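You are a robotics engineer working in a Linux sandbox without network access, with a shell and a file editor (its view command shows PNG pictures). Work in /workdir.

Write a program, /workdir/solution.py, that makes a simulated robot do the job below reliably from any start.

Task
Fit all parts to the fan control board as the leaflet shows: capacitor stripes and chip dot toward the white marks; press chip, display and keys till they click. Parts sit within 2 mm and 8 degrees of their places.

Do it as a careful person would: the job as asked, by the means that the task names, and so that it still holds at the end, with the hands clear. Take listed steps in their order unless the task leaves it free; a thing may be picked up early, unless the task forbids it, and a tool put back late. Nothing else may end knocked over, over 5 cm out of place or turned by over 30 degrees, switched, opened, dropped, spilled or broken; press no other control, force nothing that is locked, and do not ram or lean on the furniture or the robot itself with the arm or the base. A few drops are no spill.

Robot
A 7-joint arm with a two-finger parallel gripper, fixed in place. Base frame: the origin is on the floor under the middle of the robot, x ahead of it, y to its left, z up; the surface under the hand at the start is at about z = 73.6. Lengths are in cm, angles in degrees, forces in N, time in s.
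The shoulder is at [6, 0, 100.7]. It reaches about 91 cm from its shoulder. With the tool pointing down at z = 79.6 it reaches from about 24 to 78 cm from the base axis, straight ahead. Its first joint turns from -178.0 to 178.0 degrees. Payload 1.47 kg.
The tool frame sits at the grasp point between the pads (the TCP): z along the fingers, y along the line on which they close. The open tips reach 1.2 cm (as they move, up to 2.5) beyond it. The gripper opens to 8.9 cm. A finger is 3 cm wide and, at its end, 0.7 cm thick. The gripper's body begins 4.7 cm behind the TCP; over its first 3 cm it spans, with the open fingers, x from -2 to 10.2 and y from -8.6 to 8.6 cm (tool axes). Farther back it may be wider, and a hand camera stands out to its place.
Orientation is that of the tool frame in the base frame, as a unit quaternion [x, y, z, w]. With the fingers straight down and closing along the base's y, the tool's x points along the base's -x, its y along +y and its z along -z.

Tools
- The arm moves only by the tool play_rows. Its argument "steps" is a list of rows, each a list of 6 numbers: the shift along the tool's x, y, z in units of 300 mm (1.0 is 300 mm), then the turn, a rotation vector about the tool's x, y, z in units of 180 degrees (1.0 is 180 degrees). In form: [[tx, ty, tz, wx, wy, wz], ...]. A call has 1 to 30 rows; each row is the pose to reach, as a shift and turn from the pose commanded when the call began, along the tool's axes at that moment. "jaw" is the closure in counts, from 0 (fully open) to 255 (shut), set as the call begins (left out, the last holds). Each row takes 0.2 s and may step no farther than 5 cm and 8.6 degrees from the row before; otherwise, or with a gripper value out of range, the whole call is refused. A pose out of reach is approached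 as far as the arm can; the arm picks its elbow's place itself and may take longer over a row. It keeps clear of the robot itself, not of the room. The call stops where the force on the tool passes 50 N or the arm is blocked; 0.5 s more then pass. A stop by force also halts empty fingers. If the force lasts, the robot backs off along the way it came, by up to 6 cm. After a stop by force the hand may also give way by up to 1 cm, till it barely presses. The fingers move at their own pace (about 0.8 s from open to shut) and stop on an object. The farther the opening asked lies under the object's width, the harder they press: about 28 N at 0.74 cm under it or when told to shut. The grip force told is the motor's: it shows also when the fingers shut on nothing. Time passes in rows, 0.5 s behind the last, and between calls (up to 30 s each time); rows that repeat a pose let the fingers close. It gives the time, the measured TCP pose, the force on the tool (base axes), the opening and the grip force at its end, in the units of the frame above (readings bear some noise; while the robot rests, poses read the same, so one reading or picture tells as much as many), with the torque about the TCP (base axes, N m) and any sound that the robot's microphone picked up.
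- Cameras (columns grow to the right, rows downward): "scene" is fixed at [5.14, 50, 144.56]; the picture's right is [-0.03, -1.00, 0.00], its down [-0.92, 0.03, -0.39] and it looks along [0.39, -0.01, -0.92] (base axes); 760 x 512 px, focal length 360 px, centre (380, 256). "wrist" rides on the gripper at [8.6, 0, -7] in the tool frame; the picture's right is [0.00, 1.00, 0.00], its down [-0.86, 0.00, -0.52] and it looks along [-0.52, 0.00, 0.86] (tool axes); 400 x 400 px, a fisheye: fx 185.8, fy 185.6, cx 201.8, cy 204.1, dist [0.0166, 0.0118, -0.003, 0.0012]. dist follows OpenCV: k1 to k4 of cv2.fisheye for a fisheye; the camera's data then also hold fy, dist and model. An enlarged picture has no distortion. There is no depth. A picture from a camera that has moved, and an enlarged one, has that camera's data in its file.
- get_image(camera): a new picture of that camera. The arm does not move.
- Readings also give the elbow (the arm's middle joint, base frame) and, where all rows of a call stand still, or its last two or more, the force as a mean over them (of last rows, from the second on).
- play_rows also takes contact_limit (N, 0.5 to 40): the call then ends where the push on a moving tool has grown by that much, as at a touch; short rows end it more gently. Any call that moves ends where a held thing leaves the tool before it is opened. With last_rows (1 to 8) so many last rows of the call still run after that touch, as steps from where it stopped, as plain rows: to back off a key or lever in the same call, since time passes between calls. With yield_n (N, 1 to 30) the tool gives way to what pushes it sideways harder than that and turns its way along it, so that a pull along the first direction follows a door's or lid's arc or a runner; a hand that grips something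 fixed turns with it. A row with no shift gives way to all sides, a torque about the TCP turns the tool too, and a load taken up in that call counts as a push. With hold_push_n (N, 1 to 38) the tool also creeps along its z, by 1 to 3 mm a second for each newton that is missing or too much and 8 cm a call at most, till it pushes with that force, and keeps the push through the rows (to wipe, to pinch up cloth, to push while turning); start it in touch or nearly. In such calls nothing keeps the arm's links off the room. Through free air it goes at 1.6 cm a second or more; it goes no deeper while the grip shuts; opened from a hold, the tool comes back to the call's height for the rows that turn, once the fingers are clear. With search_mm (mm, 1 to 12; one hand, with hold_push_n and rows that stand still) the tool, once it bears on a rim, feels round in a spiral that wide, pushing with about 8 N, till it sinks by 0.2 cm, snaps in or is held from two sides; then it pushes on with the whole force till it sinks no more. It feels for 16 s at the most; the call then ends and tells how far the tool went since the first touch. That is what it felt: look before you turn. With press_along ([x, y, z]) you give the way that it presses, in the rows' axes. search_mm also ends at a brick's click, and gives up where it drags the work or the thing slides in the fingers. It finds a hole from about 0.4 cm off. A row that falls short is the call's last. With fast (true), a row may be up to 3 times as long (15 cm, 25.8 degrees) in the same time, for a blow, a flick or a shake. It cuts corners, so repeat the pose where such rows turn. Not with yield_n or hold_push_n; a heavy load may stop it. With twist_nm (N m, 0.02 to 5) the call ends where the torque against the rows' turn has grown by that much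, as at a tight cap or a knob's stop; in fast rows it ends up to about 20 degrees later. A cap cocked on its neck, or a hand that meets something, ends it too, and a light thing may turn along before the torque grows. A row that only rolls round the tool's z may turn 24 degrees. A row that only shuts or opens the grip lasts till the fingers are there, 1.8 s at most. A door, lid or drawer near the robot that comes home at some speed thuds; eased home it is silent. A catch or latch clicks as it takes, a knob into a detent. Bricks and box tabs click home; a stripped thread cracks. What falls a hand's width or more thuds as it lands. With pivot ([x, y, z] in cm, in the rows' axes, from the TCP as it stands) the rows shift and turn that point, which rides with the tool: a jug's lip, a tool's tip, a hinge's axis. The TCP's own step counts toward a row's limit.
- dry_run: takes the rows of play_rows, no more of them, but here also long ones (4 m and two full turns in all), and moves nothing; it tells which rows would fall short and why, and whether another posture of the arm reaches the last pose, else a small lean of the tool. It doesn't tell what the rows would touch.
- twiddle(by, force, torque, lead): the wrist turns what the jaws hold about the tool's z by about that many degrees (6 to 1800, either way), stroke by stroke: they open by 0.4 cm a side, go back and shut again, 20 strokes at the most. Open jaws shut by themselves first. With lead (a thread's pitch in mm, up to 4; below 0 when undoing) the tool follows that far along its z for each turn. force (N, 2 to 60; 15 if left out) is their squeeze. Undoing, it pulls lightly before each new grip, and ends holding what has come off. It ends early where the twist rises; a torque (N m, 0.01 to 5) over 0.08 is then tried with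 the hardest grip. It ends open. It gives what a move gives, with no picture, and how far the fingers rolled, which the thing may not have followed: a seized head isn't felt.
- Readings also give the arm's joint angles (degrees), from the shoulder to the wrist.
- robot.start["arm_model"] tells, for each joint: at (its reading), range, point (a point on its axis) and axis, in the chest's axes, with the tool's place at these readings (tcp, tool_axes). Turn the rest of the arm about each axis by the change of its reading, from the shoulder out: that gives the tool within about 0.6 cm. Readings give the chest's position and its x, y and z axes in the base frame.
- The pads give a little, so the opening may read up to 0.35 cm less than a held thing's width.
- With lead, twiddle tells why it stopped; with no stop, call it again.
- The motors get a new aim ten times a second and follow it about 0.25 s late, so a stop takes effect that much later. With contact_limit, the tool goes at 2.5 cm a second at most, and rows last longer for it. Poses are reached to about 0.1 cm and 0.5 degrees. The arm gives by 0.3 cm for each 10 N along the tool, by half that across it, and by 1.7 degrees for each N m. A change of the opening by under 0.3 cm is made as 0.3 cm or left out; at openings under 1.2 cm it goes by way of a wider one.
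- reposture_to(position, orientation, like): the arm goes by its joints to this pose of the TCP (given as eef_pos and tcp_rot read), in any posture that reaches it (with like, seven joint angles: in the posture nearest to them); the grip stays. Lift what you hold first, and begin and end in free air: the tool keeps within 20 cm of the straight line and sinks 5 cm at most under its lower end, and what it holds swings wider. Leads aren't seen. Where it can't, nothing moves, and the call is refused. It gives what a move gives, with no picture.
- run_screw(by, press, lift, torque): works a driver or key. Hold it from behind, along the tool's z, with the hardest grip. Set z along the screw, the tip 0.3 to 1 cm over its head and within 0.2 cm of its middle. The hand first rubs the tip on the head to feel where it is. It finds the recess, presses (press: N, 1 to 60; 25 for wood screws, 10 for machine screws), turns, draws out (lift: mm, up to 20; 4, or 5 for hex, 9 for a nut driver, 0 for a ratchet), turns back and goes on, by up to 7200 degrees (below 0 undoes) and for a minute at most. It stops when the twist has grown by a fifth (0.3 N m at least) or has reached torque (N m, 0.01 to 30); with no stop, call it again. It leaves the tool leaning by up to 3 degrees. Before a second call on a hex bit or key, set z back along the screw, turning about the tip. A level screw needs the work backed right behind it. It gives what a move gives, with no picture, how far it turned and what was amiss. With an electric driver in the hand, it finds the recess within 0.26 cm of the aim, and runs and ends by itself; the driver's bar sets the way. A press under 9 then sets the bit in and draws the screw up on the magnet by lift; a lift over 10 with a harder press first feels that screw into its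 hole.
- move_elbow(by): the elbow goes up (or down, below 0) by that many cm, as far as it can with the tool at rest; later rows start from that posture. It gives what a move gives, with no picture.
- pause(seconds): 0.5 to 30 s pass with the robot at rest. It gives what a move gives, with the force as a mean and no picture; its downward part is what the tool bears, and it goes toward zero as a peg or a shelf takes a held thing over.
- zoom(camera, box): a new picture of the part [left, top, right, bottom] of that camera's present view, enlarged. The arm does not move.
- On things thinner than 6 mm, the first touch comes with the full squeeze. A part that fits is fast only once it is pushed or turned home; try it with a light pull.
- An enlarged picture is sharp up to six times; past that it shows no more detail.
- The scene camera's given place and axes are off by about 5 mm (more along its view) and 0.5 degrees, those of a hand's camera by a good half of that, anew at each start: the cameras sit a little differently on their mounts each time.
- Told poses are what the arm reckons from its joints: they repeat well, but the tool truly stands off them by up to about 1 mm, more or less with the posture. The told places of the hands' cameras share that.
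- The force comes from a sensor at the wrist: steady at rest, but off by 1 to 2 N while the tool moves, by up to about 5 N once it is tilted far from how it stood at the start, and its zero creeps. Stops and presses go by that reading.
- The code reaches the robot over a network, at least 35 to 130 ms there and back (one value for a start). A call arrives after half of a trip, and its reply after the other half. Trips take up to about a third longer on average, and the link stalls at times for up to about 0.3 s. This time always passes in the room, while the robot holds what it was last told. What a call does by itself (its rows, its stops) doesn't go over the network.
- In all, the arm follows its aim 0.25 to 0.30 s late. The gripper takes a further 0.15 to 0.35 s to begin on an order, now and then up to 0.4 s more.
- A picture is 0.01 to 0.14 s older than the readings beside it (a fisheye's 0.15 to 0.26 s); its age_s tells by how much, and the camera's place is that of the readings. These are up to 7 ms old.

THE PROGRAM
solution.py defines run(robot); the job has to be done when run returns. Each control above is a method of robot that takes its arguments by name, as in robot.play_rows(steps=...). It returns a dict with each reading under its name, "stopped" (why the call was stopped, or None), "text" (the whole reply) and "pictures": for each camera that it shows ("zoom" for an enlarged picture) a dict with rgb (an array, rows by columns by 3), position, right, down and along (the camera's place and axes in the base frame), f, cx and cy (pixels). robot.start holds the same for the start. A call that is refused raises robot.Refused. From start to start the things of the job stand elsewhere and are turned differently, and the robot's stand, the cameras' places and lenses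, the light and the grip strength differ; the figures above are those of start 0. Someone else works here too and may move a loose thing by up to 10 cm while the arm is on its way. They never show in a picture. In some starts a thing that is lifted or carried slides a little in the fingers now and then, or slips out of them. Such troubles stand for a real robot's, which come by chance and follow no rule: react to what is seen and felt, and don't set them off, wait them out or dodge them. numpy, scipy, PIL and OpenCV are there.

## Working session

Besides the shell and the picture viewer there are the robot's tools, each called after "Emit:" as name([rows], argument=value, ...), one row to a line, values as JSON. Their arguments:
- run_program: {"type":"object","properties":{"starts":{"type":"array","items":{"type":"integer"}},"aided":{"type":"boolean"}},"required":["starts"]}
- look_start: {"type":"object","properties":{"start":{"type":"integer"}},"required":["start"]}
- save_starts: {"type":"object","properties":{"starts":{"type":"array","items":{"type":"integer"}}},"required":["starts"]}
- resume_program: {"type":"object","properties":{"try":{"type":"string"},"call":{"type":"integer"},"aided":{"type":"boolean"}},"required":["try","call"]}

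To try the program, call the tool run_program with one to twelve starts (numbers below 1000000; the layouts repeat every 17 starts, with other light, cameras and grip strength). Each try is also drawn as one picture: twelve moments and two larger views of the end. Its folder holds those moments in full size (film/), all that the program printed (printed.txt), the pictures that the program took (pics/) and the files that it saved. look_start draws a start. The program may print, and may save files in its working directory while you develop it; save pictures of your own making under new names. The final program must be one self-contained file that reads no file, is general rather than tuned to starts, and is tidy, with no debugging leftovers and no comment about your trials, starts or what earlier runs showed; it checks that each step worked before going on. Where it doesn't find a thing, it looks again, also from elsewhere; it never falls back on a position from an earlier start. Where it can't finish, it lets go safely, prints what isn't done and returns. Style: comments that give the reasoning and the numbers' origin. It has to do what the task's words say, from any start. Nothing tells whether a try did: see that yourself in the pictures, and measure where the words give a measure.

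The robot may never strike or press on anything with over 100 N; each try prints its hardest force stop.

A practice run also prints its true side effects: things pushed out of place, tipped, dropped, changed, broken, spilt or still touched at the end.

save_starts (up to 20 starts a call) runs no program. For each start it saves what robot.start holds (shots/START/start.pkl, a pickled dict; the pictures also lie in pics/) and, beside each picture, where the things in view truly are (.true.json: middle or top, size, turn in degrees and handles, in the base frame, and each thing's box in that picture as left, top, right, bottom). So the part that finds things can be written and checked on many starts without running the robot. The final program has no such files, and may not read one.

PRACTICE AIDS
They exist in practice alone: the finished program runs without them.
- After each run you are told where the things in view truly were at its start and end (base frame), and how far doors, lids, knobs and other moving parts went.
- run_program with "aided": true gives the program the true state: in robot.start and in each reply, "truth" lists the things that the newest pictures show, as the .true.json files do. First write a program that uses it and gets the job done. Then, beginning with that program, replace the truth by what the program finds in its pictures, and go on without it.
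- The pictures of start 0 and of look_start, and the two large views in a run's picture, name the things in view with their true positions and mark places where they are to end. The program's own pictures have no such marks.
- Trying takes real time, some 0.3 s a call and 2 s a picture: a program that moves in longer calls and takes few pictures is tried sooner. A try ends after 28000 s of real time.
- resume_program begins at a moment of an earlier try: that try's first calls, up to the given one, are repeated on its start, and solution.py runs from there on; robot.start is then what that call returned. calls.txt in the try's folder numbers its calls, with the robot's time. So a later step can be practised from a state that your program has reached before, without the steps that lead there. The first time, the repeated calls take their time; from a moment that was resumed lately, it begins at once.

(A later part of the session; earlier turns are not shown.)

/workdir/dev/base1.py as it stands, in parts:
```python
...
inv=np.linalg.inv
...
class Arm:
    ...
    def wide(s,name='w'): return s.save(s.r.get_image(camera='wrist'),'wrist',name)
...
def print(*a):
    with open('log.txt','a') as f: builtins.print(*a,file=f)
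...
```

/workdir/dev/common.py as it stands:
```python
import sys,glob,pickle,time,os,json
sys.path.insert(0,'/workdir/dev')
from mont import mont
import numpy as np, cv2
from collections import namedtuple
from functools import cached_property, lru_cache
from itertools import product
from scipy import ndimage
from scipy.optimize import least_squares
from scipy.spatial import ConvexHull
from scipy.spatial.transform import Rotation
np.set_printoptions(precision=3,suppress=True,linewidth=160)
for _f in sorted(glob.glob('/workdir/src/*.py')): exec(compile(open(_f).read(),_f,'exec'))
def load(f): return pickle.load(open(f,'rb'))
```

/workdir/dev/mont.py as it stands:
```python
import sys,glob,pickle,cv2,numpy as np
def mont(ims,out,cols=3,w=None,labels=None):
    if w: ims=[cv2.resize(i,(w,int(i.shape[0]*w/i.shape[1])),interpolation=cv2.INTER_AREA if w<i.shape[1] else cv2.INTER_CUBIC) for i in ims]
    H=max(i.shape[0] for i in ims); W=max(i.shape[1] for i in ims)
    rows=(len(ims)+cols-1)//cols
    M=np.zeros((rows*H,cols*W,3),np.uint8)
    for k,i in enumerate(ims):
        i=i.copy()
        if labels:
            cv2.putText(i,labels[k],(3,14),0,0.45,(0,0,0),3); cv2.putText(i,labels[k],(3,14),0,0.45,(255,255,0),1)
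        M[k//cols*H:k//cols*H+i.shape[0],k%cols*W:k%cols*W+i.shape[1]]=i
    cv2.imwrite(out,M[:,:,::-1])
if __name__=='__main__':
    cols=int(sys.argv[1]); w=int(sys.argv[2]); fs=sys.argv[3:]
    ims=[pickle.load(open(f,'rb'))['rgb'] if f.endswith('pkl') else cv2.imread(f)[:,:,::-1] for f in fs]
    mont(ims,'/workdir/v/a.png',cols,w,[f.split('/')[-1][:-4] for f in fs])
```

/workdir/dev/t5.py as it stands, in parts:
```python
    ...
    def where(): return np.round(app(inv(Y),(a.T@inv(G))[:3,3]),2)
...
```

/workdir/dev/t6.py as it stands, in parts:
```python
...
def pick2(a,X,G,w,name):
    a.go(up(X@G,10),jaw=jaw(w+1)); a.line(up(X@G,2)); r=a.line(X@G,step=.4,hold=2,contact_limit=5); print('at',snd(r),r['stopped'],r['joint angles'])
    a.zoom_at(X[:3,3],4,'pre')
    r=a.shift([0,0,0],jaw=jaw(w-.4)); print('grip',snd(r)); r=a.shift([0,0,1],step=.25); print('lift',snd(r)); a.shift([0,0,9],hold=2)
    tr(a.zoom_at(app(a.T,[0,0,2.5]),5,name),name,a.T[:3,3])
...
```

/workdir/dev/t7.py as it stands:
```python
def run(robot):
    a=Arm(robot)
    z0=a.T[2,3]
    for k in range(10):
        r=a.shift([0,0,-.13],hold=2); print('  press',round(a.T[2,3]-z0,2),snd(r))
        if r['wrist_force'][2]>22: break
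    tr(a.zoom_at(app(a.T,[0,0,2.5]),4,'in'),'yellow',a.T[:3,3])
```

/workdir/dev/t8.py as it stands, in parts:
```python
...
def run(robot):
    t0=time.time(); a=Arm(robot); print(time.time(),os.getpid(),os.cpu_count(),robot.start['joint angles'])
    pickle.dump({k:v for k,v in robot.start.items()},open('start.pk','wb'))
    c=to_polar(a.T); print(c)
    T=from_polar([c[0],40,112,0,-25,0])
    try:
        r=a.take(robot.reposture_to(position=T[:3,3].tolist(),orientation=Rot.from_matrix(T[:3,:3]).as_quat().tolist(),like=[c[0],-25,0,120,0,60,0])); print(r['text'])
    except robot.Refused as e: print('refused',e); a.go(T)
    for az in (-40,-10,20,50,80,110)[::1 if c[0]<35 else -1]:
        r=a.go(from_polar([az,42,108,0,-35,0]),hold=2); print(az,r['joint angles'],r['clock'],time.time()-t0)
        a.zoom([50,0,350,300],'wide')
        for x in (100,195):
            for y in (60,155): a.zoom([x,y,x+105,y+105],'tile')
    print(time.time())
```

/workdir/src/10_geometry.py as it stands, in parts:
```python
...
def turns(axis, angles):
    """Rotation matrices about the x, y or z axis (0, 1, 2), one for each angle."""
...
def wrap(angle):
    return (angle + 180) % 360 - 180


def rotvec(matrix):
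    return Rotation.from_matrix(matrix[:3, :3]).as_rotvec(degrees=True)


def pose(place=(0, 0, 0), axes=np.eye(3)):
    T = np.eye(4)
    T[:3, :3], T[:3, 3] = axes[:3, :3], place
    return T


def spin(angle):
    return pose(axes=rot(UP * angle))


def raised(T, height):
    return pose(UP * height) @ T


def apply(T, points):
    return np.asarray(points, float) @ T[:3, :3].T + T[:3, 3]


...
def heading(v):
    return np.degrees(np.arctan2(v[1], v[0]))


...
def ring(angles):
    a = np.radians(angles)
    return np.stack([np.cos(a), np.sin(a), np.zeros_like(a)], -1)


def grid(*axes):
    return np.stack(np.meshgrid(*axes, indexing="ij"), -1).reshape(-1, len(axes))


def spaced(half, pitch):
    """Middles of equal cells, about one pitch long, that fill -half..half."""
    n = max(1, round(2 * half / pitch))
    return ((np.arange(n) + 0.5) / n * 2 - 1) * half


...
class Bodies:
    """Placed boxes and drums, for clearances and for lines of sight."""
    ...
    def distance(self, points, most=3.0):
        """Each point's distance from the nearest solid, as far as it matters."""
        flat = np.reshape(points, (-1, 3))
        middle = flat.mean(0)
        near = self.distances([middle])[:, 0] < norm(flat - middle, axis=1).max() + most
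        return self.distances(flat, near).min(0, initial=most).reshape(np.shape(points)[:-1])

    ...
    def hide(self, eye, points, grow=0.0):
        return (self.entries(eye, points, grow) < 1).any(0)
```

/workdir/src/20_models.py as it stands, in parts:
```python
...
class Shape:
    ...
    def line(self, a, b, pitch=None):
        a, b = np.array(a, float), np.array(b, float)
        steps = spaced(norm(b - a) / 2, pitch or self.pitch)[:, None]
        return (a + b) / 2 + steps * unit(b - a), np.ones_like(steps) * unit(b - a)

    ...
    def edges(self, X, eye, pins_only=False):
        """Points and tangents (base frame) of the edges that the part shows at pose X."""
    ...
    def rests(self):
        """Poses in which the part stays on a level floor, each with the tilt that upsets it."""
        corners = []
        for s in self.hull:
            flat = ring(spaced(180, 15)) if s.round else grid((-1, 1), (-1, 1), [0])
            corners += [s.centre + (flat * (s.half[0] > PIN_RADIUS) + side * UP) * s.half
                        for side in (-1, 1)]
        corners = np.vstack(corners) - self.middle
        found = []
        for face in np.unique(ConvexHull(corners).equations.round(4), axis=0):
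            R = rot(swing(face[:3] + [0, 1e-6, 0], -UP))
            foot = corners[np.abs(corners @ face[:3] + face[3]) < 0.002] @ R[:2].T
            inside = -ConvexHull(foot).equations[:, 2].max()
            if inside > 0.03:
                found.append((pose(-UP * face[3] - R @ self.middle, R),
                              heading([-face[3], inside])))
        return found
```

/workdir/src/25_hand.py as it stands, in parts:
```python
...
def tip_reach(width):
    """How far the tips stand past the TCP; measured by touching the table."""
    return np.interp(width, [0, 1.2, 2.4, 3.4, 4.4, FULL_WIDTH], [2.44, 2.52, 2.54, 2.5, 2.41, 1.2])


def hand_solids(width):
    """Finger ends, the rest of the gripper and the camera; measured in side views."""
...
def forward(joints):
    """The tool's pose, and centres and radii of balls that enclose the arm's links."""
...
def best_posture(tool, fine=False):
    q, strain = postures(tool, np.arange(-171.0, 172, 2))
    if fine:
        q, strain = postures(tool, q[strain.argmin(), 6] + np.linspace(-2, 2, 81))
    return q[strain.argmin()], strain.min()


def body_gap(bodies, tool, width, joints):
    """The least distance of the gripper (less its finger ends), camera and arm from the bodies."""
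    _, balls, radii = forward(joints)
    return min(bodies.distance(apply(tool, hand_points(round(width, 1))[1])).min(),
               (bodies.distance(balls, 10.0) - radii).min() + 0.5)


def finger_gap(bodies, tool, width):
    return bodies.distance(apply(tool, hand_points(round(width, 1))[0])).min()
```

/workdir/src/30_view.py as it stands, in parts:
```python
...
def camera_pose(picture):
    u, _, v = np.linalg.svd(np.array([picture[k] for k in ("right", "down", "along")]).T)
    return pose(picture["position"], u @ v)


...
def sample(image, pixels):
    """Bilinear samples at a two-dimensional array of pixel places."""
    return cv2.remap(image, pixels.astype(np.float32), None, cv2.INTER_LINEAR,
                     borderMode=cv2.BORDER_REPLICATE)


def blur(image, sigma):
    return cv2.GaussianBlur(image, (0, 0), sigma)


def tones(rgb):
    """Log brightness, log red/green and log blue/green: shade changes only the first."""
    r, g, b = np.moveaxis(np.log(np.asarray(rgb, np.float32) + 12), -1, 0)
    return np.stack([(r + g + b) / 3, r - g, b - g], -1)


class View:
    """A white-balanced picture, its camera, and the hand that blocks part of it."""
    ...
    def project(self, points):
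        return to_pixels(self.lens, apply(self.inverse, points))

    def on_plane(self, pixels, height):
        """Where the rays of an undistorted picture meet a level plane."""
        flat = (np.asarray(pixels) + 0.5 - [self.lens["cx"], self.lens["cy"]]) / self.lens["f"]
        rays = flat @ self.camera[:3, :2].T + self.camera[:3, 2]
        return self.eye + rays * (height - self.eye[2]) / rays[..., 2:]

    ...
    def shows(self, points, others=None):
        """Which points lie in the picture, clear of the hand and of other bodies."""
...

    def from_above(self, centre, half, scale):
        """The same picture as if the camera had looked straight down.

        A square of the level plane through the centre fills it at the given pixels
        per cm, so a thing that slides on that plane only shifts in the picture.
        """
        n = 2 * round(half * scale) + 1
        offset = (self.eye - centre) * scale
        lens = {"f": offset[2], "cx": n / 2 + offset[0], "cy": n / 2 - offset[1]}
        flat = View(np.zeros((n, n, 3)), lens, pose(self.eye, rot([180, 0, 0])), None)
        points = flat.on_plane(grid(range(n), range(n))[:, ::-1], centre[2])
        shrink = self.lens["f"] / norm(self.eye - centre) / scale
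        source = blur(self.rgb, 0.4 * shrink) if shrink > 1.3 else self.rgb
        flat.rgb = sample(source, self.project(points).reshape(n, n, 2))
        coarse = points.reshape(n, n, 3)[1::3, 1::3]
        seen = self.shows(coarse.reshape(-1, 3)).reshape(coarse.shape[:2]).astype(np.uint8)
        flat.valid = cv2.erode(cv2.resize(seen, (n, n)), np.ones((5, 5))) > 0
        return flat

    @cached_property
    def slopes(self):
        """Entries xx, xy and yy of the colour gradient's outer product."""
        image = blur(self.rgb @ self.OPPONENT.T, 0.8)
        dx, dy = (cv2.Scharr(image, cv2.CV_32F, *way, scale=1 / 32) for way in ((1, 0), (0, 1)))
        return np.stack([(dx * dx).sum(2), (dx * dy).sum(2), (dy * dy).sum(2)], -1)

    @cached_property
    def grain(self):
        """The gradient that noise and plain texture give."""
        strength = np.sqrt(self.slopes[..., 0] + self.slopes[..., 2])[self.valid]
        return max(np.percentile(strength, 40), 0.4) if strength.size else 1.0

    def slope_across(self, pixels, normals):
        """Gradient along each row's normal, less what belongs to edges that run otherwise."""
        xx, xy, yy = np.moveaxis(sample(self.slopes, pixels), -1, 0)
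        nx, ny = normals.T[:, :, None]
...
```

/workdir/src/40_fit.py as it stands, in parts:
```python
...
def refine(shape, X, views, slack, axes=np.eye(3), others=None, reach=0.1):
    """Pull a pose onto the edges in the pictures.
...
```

View /workdir/runs/012_start2/film.png

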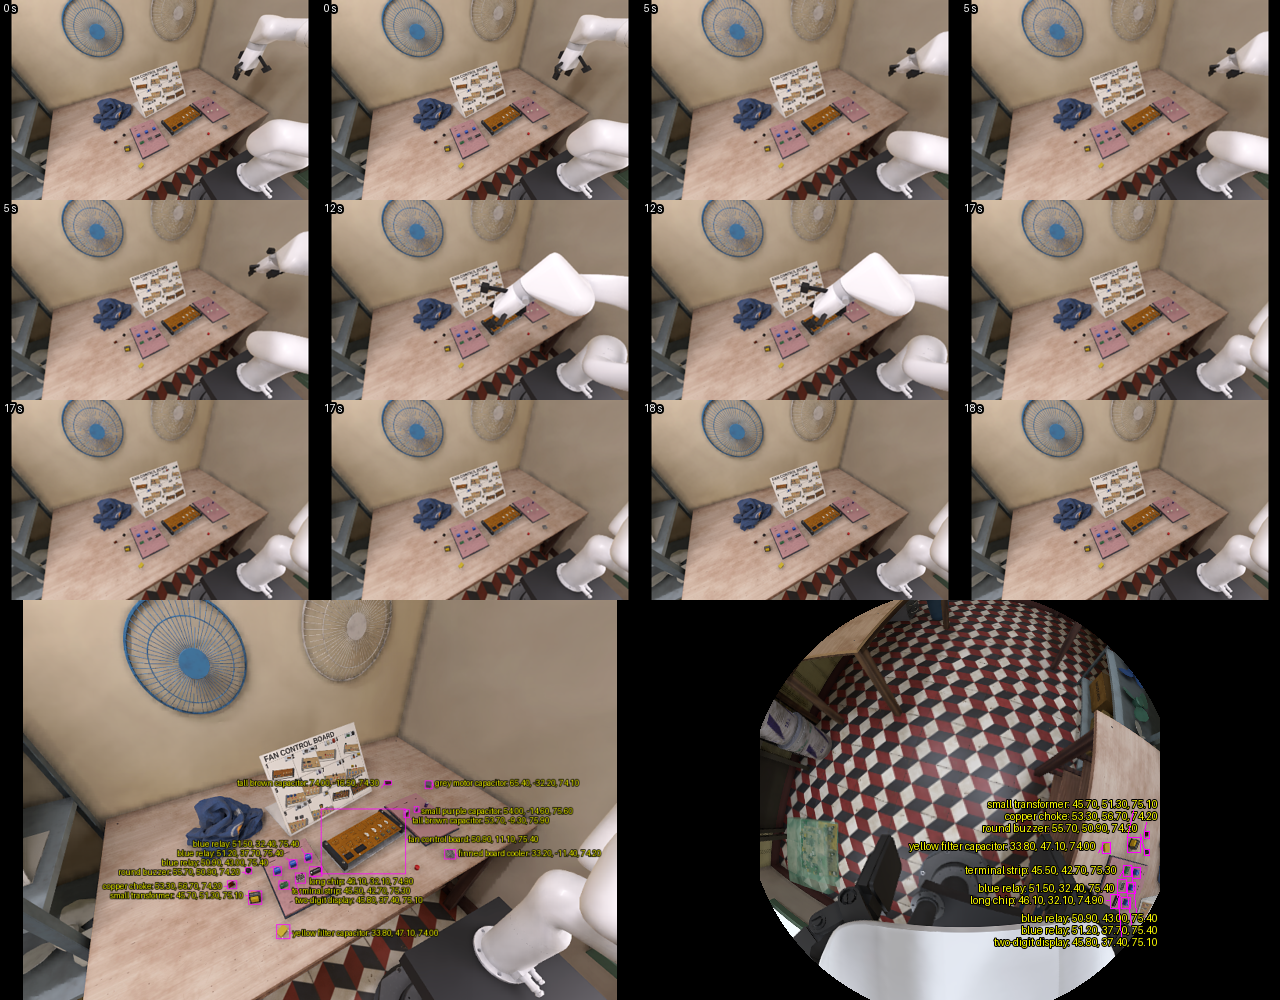

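```bash
cd /workdir && python3 - <<'E'
import re
s=open('src/20_models.py').read()
s=s.replace('''            inside = -ConvexHull(foot).equations[:, 2].max()
            if inside > 0.03:
                found.append((pose(-UP * face[3] - R @ self.middle, R),
                              heading([-face[3], inside])))
''','''            upset = heading([-face[3], -ConvexHull(foot).equations[:, 2].max()])
            if upset > 6:
                found.append((pose(-UP * face[3] - R @ self.middle, R), upset))
''')
open('src/20_models.py','w').write(s)
E
cat > src/50_arm.py <<'E'


# ---------------------------------------------------------------------------
# Moving
# ---------------------------------------------------------------------------

class Trouble(Exception):
    """A step did not work; whoever catches this looks again and tries anew."""


def leaning(azimuth, lean=0.0, twist=0.0):
    """Tool axes that point down and outward by the lean; untwisted, the camera is outermost."""
    return turns(2, azimuth) @ turns(1, -lean) @ turns(2, twist) @ turns(0, 180)


def azimuth_of(point):
    return heading(point - SHOULDER)


class Arm:
    """The robot's controls and its newest readings."""

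    def __init__(self, robot):
        self.robot = robot
        self.load = np.zeros((0, 3))  # points over the held part, in the tool frame
        self.note(robot.start)

    def note(self, reply):
        """Keep a reply's readings; tells whether its call ran to the end."""
        self.tool = pose(reply["eef_pos"], Rotation.from_quat(reply["tcp_rot"]).as_matrix())
        self.joints, self.width = np.array(reply["joint angles"]), reply["width"]
        self.force = np.array(reply.get("mean force", reply["wrist_force"]))
        self.heard, self.stopped = str(reply.get("heard", "")), reply.get("stopped")
        return not self.stopped

    @property
    def tip(self):
        return apply(self.tool, UP * tip_reach(self.width))

    def shift(self, way=0 * UP, turn=0 * UP, pace=2.5, rest=2, width=None, **options):
        """A straight move in base axes, at pace cm a row; rest rows let the arm settle."""
        count = min(int(max(norm(way) / pace, norm(turn) / 5)) + 1, 30 - rest)
        shares = np.arange(1, count + 1) / count
        if "contact_limit" not in options:
            shares = np.sin(shares * np.pi / 2)
        if width is not None:
            options["jaw"] = int(np.clip(round(255 * (1 - width / FULL_WIDTH)), 0, 255))
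        row = np.r_[way @ self.tool[:3, :3] / 30, turn @ self.tool[:3, :3] / 180]
        steps = np.outer(np.r_[shares, np.ones(rest)], row).tolist()
        return self.note(self.robot.play_rows(steps=steps, **options))

    def move(self, goal, **options):
        return self.shift(goal[:3, 3] - self.tool[:3, 3], rotvec(goal @ inv(self.tool)), **options)

    def set_width(self, width):
        """Waits out the gripper's delay and travel, 1.5 s at the most."""
        self.shift(width=width, rest=4)

    def touch(self, way, force=3.0):
        """Creep along the way; tells whether something was met. A stop acts 0.25 s late, which
        at 0.5 cm/s adds 4 N."""
        return not self.shift(way, pace=0.1, contact_limit=force)

    def gap(self, bodies, joints):
        tool = forward(joints)[0]
        load = bodies.distance(apply(tool, self.load)).min() if len(self.load) else np.inf
        return min(body_gap(bodies, tool, self.width, joints),
                   finger_gap(bodies, tool, self.width), load)

    def route(self, goal, bodies):
        """Postures to pass through so that turning the joints evenly keeps clear of the bodies."""
        first, (last, strain) = self.joints, best_posture(goal, fine=True)
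        if np.isinf(strain):
            raise Trouble("the arm does not reach there")
        needed = min(2.0, 0.7 * self.gap(bodies, first) - 0.1, 0.7 * self.gap(bodies, last) - 0.1)
        stops = [first, last]
        for tool, joints in ((self.tool, first), (goal, last)):
            inward = -ring(azimuth_of(tool[:3, 3]))
            for way in (6 * UP, 12 * UP + 6 * inward):
                posture, strain = best_posture(pose(way) @ tool)
                stops += [posture] * bool(np.isfinite(strain))
            # Drawn in, 30 cm over the table, the hand is free to turn any way.
            stops += [np.array([joints[0], -20, 0, 120, 0, 80, q[6]]) for q in (first, last)]
        queue, reached = [(0.0, [0])], set()
        while queue:
            cost, path = heappop(queue)
            if path[-1] in reached:
                continue
            if len(path) > 1:
                a, b = stops[path[-2]], stops[path[-1]]
                between = np.linspace(a, b, int(np.abs(b - a).max() / 2.5) + 3)[1:]
                if any(self.gap(bodies, q) < needed for q in between):
                    continue
            if path[-1] == 1:
                return [stops[k] for k in path[1:]]
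            reached.add(path[-1])
            for k, stop in enumerate(stops):
                heappush(queue, (cost + 100 + norm(stop - stops[path[-1]]), path + [k]))
        raise Trouble("no free way leads there")

    def turn_joints(self, joints):
        """The robot goes straight by its joints only if the tool keeps near the straight line
        (20 cm, and 5 cm under it), so wide swings are halved."""
        goal = forward(joints)[0]
        ends = np.array([self.tool[:3, 3], goal[:3, 3]])
        way = np.array([forward(q)[0][:3, 3] for q in np.linspace(self.joints, joints, 9)])
        if (norm(way - np.linspace(*ends, 9), axis=1).max() > 17
                or way[:, 2].min() < ends[:, 2].min() - 4):
            self.turn_joints((self.joints + joints) / 2)
            self.turn_joints(joints)
        elif not self.note(self.robot.reposture_to(
                position=goal[:3, 3].tolist(), like=joints.tolist(),
                orientation=Rotation.from_matrix(goal[:3, :3]).as_quat().tolist())):
            raise Trouble(f"stopped on the way ({self.stopped})")

    def travel(self, goal, bodies):
        for joints in self.route(goal, bodies):
            self.turn_joints(joints)
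E
python3 - <<'E'
import pickle,glob
for f in sorted(glob.glob('/workdir/runs/012_start0/01[0-4]*.pkl')):
    p=pickle.load(open(f,'rb')); print(p['f'],p['cx'],p['cy'],p['rgb'].shape)
p=pickle.load(open('/workdir/runs/012_start0/start.pk','rb')); print({k:v for k,v in p['pictures']['wrist'].items() if k!='rgb'}); print(p.keys())
E
cat runs/012_start0/log.txt | sed -n 3,22p | cut -c1-300; grep -h STOP runs/0{08,09,10,11}*/log.txt | sed 's/[0-9.]\+/N/g' | sort | uniq -c
```

```text
93.2 199.8 199.8 (400, 400, 3)
453.9 370.3 496.9 (400, 400, 3)
621.1 388.8 186.3 (400, 400, 3)
459.1 40.8 497.9 (400, 400, 3)
626.3 23.9 186.2 (400, 400, 3)
{'position': array([  1.78,  35.23, 114.16]), 'right': array([-8.0e-04,  1.0e+00,  2.5e-03]), 'down': array([ 8.557e-01, -7.000e-04,  5.174e-01]), 'along': array([ 0.5174,  0.0026, -0.8557]), 'f': 185.8, 'cx': 201.8, 'cy': 204.1, 'fy': 185.6, 'dist': array([ 0.0166,  0.0118, -0.003 ,  0.0012]), 'model': 'fisheye', 'age_s': 0.2}
dict_keys(['stopped', 'text', 'clock', 'eef_pos', 'tcp_rot', 'wrist_force', 'moment', 'width', 'grip_force', 'joint angles', 'elbow', 'chest position', 'chest axes', 'truth', 'pictures', 'arm_model'])
 -2.27427884e-01  9.70950238e+01]
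clock: 2.7
eef_pos: [10.94, 39.7, 111.97]
tcp_rot: [0.731, 0.647, 0.162, -0.142]
wrist_force: [0.1, 0.2, 0.4]
moment: [-0.05, 0.01, 0.0]
width: 8.88
grip_force: 0.0
joint angles: [80.6, -34.4, 1.8, 131.7, 1.5, 57.8, -1.2]
elbow: [3.79, -12.08, 127.81]
chest position: [0.01, -0.01, 100.7]
chest axes: [[1.0, 0.0, 0.0], [0.0, 1.0, 0.0], [0.0, 0.0, 1.0]]
110 [104.5, -37.0, 4.9, 145.1, 5.5, 36.8, -3.9] 4.6 4.236943960189819
80 [83.7, -36.7, -3.4, 145.1, -3.5, 36.5, 2.4] 6.6 9.60666298866272
50 [62.1, -37.3, -10.4, 144.8, -12.3, 37.7, 9.6] 8.6 15.773810148239136
20 [41.8, -38.7, -18.7, 144.5, -21.4, 38.6, 15.5] 10.7 20.23885440826416
-10 [20.1, -41.2, -25.3, 144.1, -30.5, 41.5, 22.8] 12.7 23.872787952423096
-40 [-0.1, -44.2, -32.2, 142.9, -38.9, 45.5, 29.0] 14.7 28.158515691757202
1799026219.9575634
      1 STOP stopped in row N: it sank and bears again, or is held from two sides; the commanded pose is now the measured one
     32 STOP stopped in row N: the force on the tool changed by as much as was asked; the commanded pose now lies on the row's line, as far along as the tool got
      1 STOP stopped in row N: the held thing left the tool; the commanded pose is now the measured one
```

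```bash
cd /workdir && cat > src/60_furniture.py <<'E'


# ---------------------------------------------------------------------------
# Finding the pads, the board and the leaflet
# ---------------------------------------------------------------------------

# Weights on the tones (log brightness, red/green, blue/green) that set each off from the wood.
PINK, ORANGE, PAPER = np.array([[0, 1, 1], [0, 0.5, -0.7], [0.7, -1, 1]], np.float32)


def level_poses(frame, places, yaws):
    """Every pairing of places (x, y) and yaws in a frame."""
    T = np.tile(np.eye(4), (len(places), len(yaws), 1, 1))
    T[..., :3, :3], T[..., :2, 3] = turns(2, yaws), places[:, None]
    return frame @ T.reshape(-1, 4, 4)


def outline_scores(views, colour, face, poses, gap):
    """How much more of a colour lies just inside the top of a box than just outside it."""
    out = ring(np.repeat([0, 90, 180, 270], 4))
    rim = face.centre + (UP + out + np.cross(UP, out) * np.tile(spaced(1, 0.5), 4)[:, None]) * face.half
    points = np.vstack([rim - gap * out, rim + gap * out])
    points = points @ poses[:, :3, :3].transpose(0, 2, 1) + poses[:, None, :3, 3]
    total = count = 0
    for view in views:
        image = np.where(view.open, tones(blur(view.rgb, 0.7 * gap)) @ colour, np.float32("nan"))
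        inside, outside = np.split(sample(image, np.clip(view.project(points), -9, 9999)), 2, 1)
        total = total + np.nan_to_num(np.tanh((inside - outside) / 0.5))
        count = count + np.isfinite(inside - outside)
    sides = (total / np.maximum(count, 1)).reshape(-1, 4, 4).mean(2)
    return (sides.mean(1) + sides.min(1)) / 2


def find_outline(views, colour, shape, poses, stance=np.eye(4)):
    """The best of the poses for a big flat thing, sharpened on a finer grid, and its score."""
    face = shape.solids[0]
    scores = np.concatenate([outline_scores(views, colour, face, some @ stance, 2.0)
                             for some in np.array_split(poses, len(poses) // 9000 + 1)])
    steps = np.arange(-2, 2.1, 0.5)
    poses = level_poses(poses[scores.argmax()], grid(steps, steps), np.arange(-6, 6.1, 1.5))
    scores = outline_scores(views, colour, face, poses @ stance, 0.7)
    return poses[scores.argmax()] @ stance, scores.max()


def find_furniture(views, height):
    """Poses of the left and right pad, the board (or its half turn) and the leaflet."""
    places = grid(np.arange(-40, 100, 2.5), np.arange(-90, 90, 2.5))
    places = places[np.abs(norm(places - SHOULDER[:2], axis=1) - 55) < 35]
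    pads = []
    for _ in range(2):
        X, score = find_outline(views, PINK, PAD,
                                level_poses(pose(UP * height), places, np.arange(0, 180, 10)))
        if score < 0.3:
            raise Trouble("the two foam pads are not in sight")
        pads.append(refine(PAD, X, views, [2, 2, 1, 0.01, 0.01, 5], reach=0.6))
        places = places[norm(places - X[:2, 3], axis=1) > 17]
    pads.sort(key=lambda X: -azimuth_of(X[:3, 3]))
    bench = bench_frame(pads)
    pads = [X @ spin(180 * (X[:3, 0] @ bench[:3, 0] < 0)) for X in pads]
    steps = np.arange(-20, 21, 2.0)
    board, score = find_outline(views, ORANGE, BOARD, level_poses(
        raised(bench, BOARD_HEIGHT), grid(steps, steps), np.arange(0, 180, 6)))
    if score < 0.2:
        raise Trouble("the board is not in sight")
    leaflet, score = find_outline(views, PAPER, LEAFLET, level_poses(
        bench, grid(steps, steps + 24), np.arange(-30, 31, 5)), LEAFLET_STANCE)
    slack = [2, 2, 0.2, 0.01, 0.01, 5]
    return (pads, refine(BOARD, board, views, slack, reach=0.5),
            refine(LEAFLET, leaflet, views, slack, reach=0.8))


def bench_frame(pads):
    """On the table midway between the pads, x along the table to the right."""
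    left, right = (X[:3, 3] for X in pads)
    return pose((left + right) / 2) @ spin(heading(right - left))
E
python3 - <<'E'
s=open('/workdir/src/30_view.py').read()
s=s.replace('''    def from_above(self''','''    @cached_property
    def open(self):
        """The pixels that look past the hand, the picture's border left out."""
        n = len(self.rgb)
        points = self.eye + 30 * self.rays(grid(range(2, n, 4), range(2, n, 4))[:, ::-1])
        free = ~self.hand.hide(self.eye, points, 0.3).reshape(n // 4, -1)
        return ndimage.binary_erosion(np.kron(free, np.ones((4, 4))), iterations=2)

    def from_above(self''')
s=s.replace('''    def on_plane(self, pixels, height):
        """Where the rays of an undistorted picture meet a level plane."""
        flat = (np.asarray(pixels) + 0.5 - [self.lens["cx"], self.lens["cy"]]) / self.lens["f"]
        rays = flat @ self.camera[:3, :2].T + self.camera[:3, 2]
''','''    def rays(self, pixels):
        flat = (np.asarray(pixels) + 0.5 - [self.lens["cx"], self.lens["cy"]]) / self.lens["f"]
        return flat @ self.camera[:3, :2].T + self.camera[:3, 2]

    def on_plane(self, pixels, height):
        rays = self.rays(pixels)
''')
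open('/workdir/src/30_view.py','w').write(s)
E
cat >> dev/common.py <<'E'
def mkview(p,X=np.eye(4)):
    return View(p['rgb'].astype(np.float32),p,camera_pose(p)@X,Bodies([(p['T'],sum(hand_solids(p['width'])[:2],[]))]))
def draw(v,shape,X,others=None,k=1,im=None,col=(0,255,255)):
    if im is None: im=cv2.resize(np.clip(v.rgb,0,255).astype(np.uint8),None,fx=k,fy=k,interpolation=cv2.INTER_CUBIC)
    P,T=shape.edges(X,v.eye); P=P[v.shows(P,others)]
    for u in v.project(P): cv2.circle(im,tuple(np.round(((u+.5)*k-.5)*16).astype(int).tolist()),10,col,-1,cv2.LINE_AA,4)
    return im
E
cat > dev/q4.py <<'E'
from common import *
import common
fo=common.find_outline; S=[]
def f2(*a,**k):
    r=fo(*a,**k); S.append(round(float(r[1]),2)); return r
common.find_outline=f2
ims=[]
for d in sorted(glob.glob('/workdir/runs/012_start*')):
    ps=[load(f) for f in sorted(glob.glob(d+'/*wide.pkl'))]; ps.sort(key=lambda p:azimuth_of(p['T'][:3,3]))
    b=[t for p in ps for t in p['truth'] or [] if 'control' in t['name']][0]
    for sel in ((1,3),(2,4),(1,2,3,4)):
        vs=[mkview(ps[k]) for k in sel]; S.clear(); t=time.time()
        try: pads,B,L=find_furniture(vs,73.6)
        except Trouble as e: print(d[-8:],sel,e,S); continue
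        F=inv(bench_frame(pads))
        print(d[-8:],sel,S,'err',(B[:3,3]-b['centre']-[0,0,1.2]).round(1),round(wrap(2*(heading(B[:3,0])-b['yaw']))/2,1),'pads',(F@pads[1])[0,3].round(1),[round(float(heading((F@p)[:3,0])),1) for p in pads],'B',(F@B)[:2,3].round(1),'L',(F@L)[:2,3].round(1),round(heading((F@L)[:3,0]),1),round(time.time()-t,1))
    v=min(vs,key=lambda v:norm(v.eye-B[:3,3])); im=None
    for s,X in((PAD,pads[0]),(PAD,pads[1]),(BOARD,B),(LEAFLET,L)): im=draw(v,s,X,im=im)
    for P in ([[56,-25,0],[56,45,0]],[[-60,45,0],[56,45,0]],[[-60,-25,0],[56,-25,0]]):
        u=v.project(apply(inv(F),P)).astype(int); cv2.line(im,tuple(u[0].tolist()),tuple(u[1].tolist()),(255,0,0),1)
    ims.append(im)
mont(ims,'/workdir/v/a.png',4)
E
python3 dev/q4.py
```

```text
2_start0 (1, 3) the two foam pads are not in sight [0.42, 0.17]
2_start0 (2, 4) [0.47, 0.38, 0.42, 0.21] err [ 0.2  0.3 -0.6] 0.4 pads 26.0 [-0.1, -0.0] B [-0.4 -0.1] L [ 1.4 25.7] 12.7 0.7
2_start0 (1, 2, 3, 4) [0.45, 0.36, 0.53, 0.15] err [ 0.2  0.3 -0.6] 0.3 pads 26.1 [-0.2, 0.6] B [-0.4 -0.3] L [ 1.9 24.4] 18.4 1.2
2_start1 (1, 3) the two foam pads are not in sight [0.27]
2_start1 (2, 4) [0.31, 0.33, 0.66, 0.47] err [ 0.  -0.1  0.4] -0.3 pads 26.3 [-0.1, 0.1] B [ 0.7 -0.5] L [-3.2 18.2] -6.5 0.7
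2_start1 (1, 2, 3, 4) the two foam pads are not in sight [0.26]
_start10 (1, 3) the two foam pads are not in sight [0.33, 0.18]
_start10 (2, 4) [0.44, 0.36, 0.76, 0.29] err [ 0.  -0.3  0.3] -0.2 pads 25.9 [0.4, 0.2] B [0.3 1.3] L [-10.6   6.7] -30.7 0.7
_start10 (1, 2, 3, 4) [0.45, 0.35, 0.73, 0.22] err [ 0.  -0.3  0.3] -0.4 pads 26.0 [0.0, 0.4] B [0.1 1.2] L [-10.1   6.2] -30.6 1.2
_start11 (1, 3) [0.41, 0.35, 0.72, 0.24] err [-0.1 -0.4 -0. ] -0.0 pads 26.0 [0.1, 0.0] B [-0.3  0.2] L [-9.8  5.4] 25.0 0.6
_start11 (2, 4) [0.44, 0.36, 0.79, 0.49] err [-0.  -0.4 -0. ] 0.1 pads 26.2 [0.1, -0.0] B [ 0.1 -0.1] L [ 5.9 18.9] 10.4 0.6
_start11 (1, 2, 3, 4) [0.42, 0.36, 0.78, 0.46] err [-0.1 -0.4 -0. ] 0.0 pads 26.2 [0.1, -0.3] B [-0.  -0.1] L [ 5.8 18.9] 10.0 1.2
_start12 (1, 3) the two foam pads are not in sight [0.24]
_start12 (2, 4) the two foam pads are not in sight [0.23]
_start12 (1, 2, 3, 4) the two foam pads are not in sight [0.24]
2_start2 (1, 3) the two foam pads are not in sight [0.27]
2_start2 (2, 4) the two foam pads are not in sight [0.18]
2_start2 (1, 2, 3, 4) the two foam pads are not in sight [0.29]
2_start3 (1, 3) [0.56, 0.41, 0.69, 0.43] err [ 0.  -0.4 -0.4] 0.2 pads 26.6 [0.1, 0.7] B [-0.1  2.7] L [ 1.9 17.6] 4.4 0.6
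2_start3 (2, 4) [0.58, 0.45, 0.73, 0.48] err [ 0.1 -0.3 -0.1] 0.5 pads 26.3 [0.4, 0.7] B [-0.5  2.7] L [ 1.5 17.8] 4.6 0.7
2_start3 (1, 2, 3, 4) [0.54, 0.48, 0.72, 0.46] err [ 0.1 -0.4 -0.2] 0.4 pads 26.3 [0.3, 0.7] B [-0.4  2.7] L [ 1.6 17.7] 4.2 1.2
2_start4 (1, 3) the two foam pads are not in sight [0.36, 0.28]
2_start4 (2, 4) the board is not in sight [0.44, 0.43, 0.12]
2_start4 (1, 2, 3, 4) [0.56, 0.4, 0.53, 0.57] err [-0.2 -0.3  0.4] -0.6 pads 25.9 [-0.2, 0.1] B [ 0.6 -2.2] L [-4.2 18.4] 0.3 1.2
2_start5 (1, 3) the two foam pads are not in sight [0.38, 0.25]
2_start5 (2, 4) [0.47, 0.41, 0.34, 0.6] err [ 0.1 -0.3  0.3] 0.1 pads 26.2 [0.1, 0.2] B [0.2 0.5] L [ 4.4 16.6] 4.9 0.6
2_start5 (1, 2, 3, 4) [0.48, 0.41, 0.51, 0.63] err [ 0.  -0.3  0.3] 0.1 pads 26.2 [0.1, 0.2] B [0.1 0.5] L [ 4.3 16.6] 4.6 1.1
2_start6 (1, 3) the two foam pads are not in sight [0.43, 0.29]
2_start6 (2, 4) the board is not in sight [0.4, 0.31, 0.1]
2_start6 (1, 2, 3, 4) the two foam pads are not in sight [0.6, 0.21]
2_start7 (1, 3) the two foam pads are not in sight [0.27]
2_start7 (2, 4) the two foam pads are not in sight [0.29]
2_start7 (1, 2, 3, 4) the two foam pads are not in sight [0.3, 0.28]
2_start8 (1, 3) [0.51, 0.44, 0.6, 0.25] err [-0.2 -0.6  0.2] 0.1 pads 26.0 [-0.6, -0.7] B [-0.6  0.2] L [-3.  12.6] -21.8 0.6
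2_start8 (2, 4) [0.48, 0.43, 0.62, 0.58] err [-0.2 -0.7  0.3] -0.1 pads 26.1 [-0.7, -0.5] B [ 0.1 -0.1] L [ 4.8 16.1] -0.5 0.6
2_start8 (1, 2, 3, 4) [0.51, 0.43, 0.6, 0.61] err [-0.2 -0.7  0.3] 0.0 pads 26.3 [-0.9, -0.6] B [-0.3 -0.1] L [ 4.4 16.1] -0.9 1.2
```

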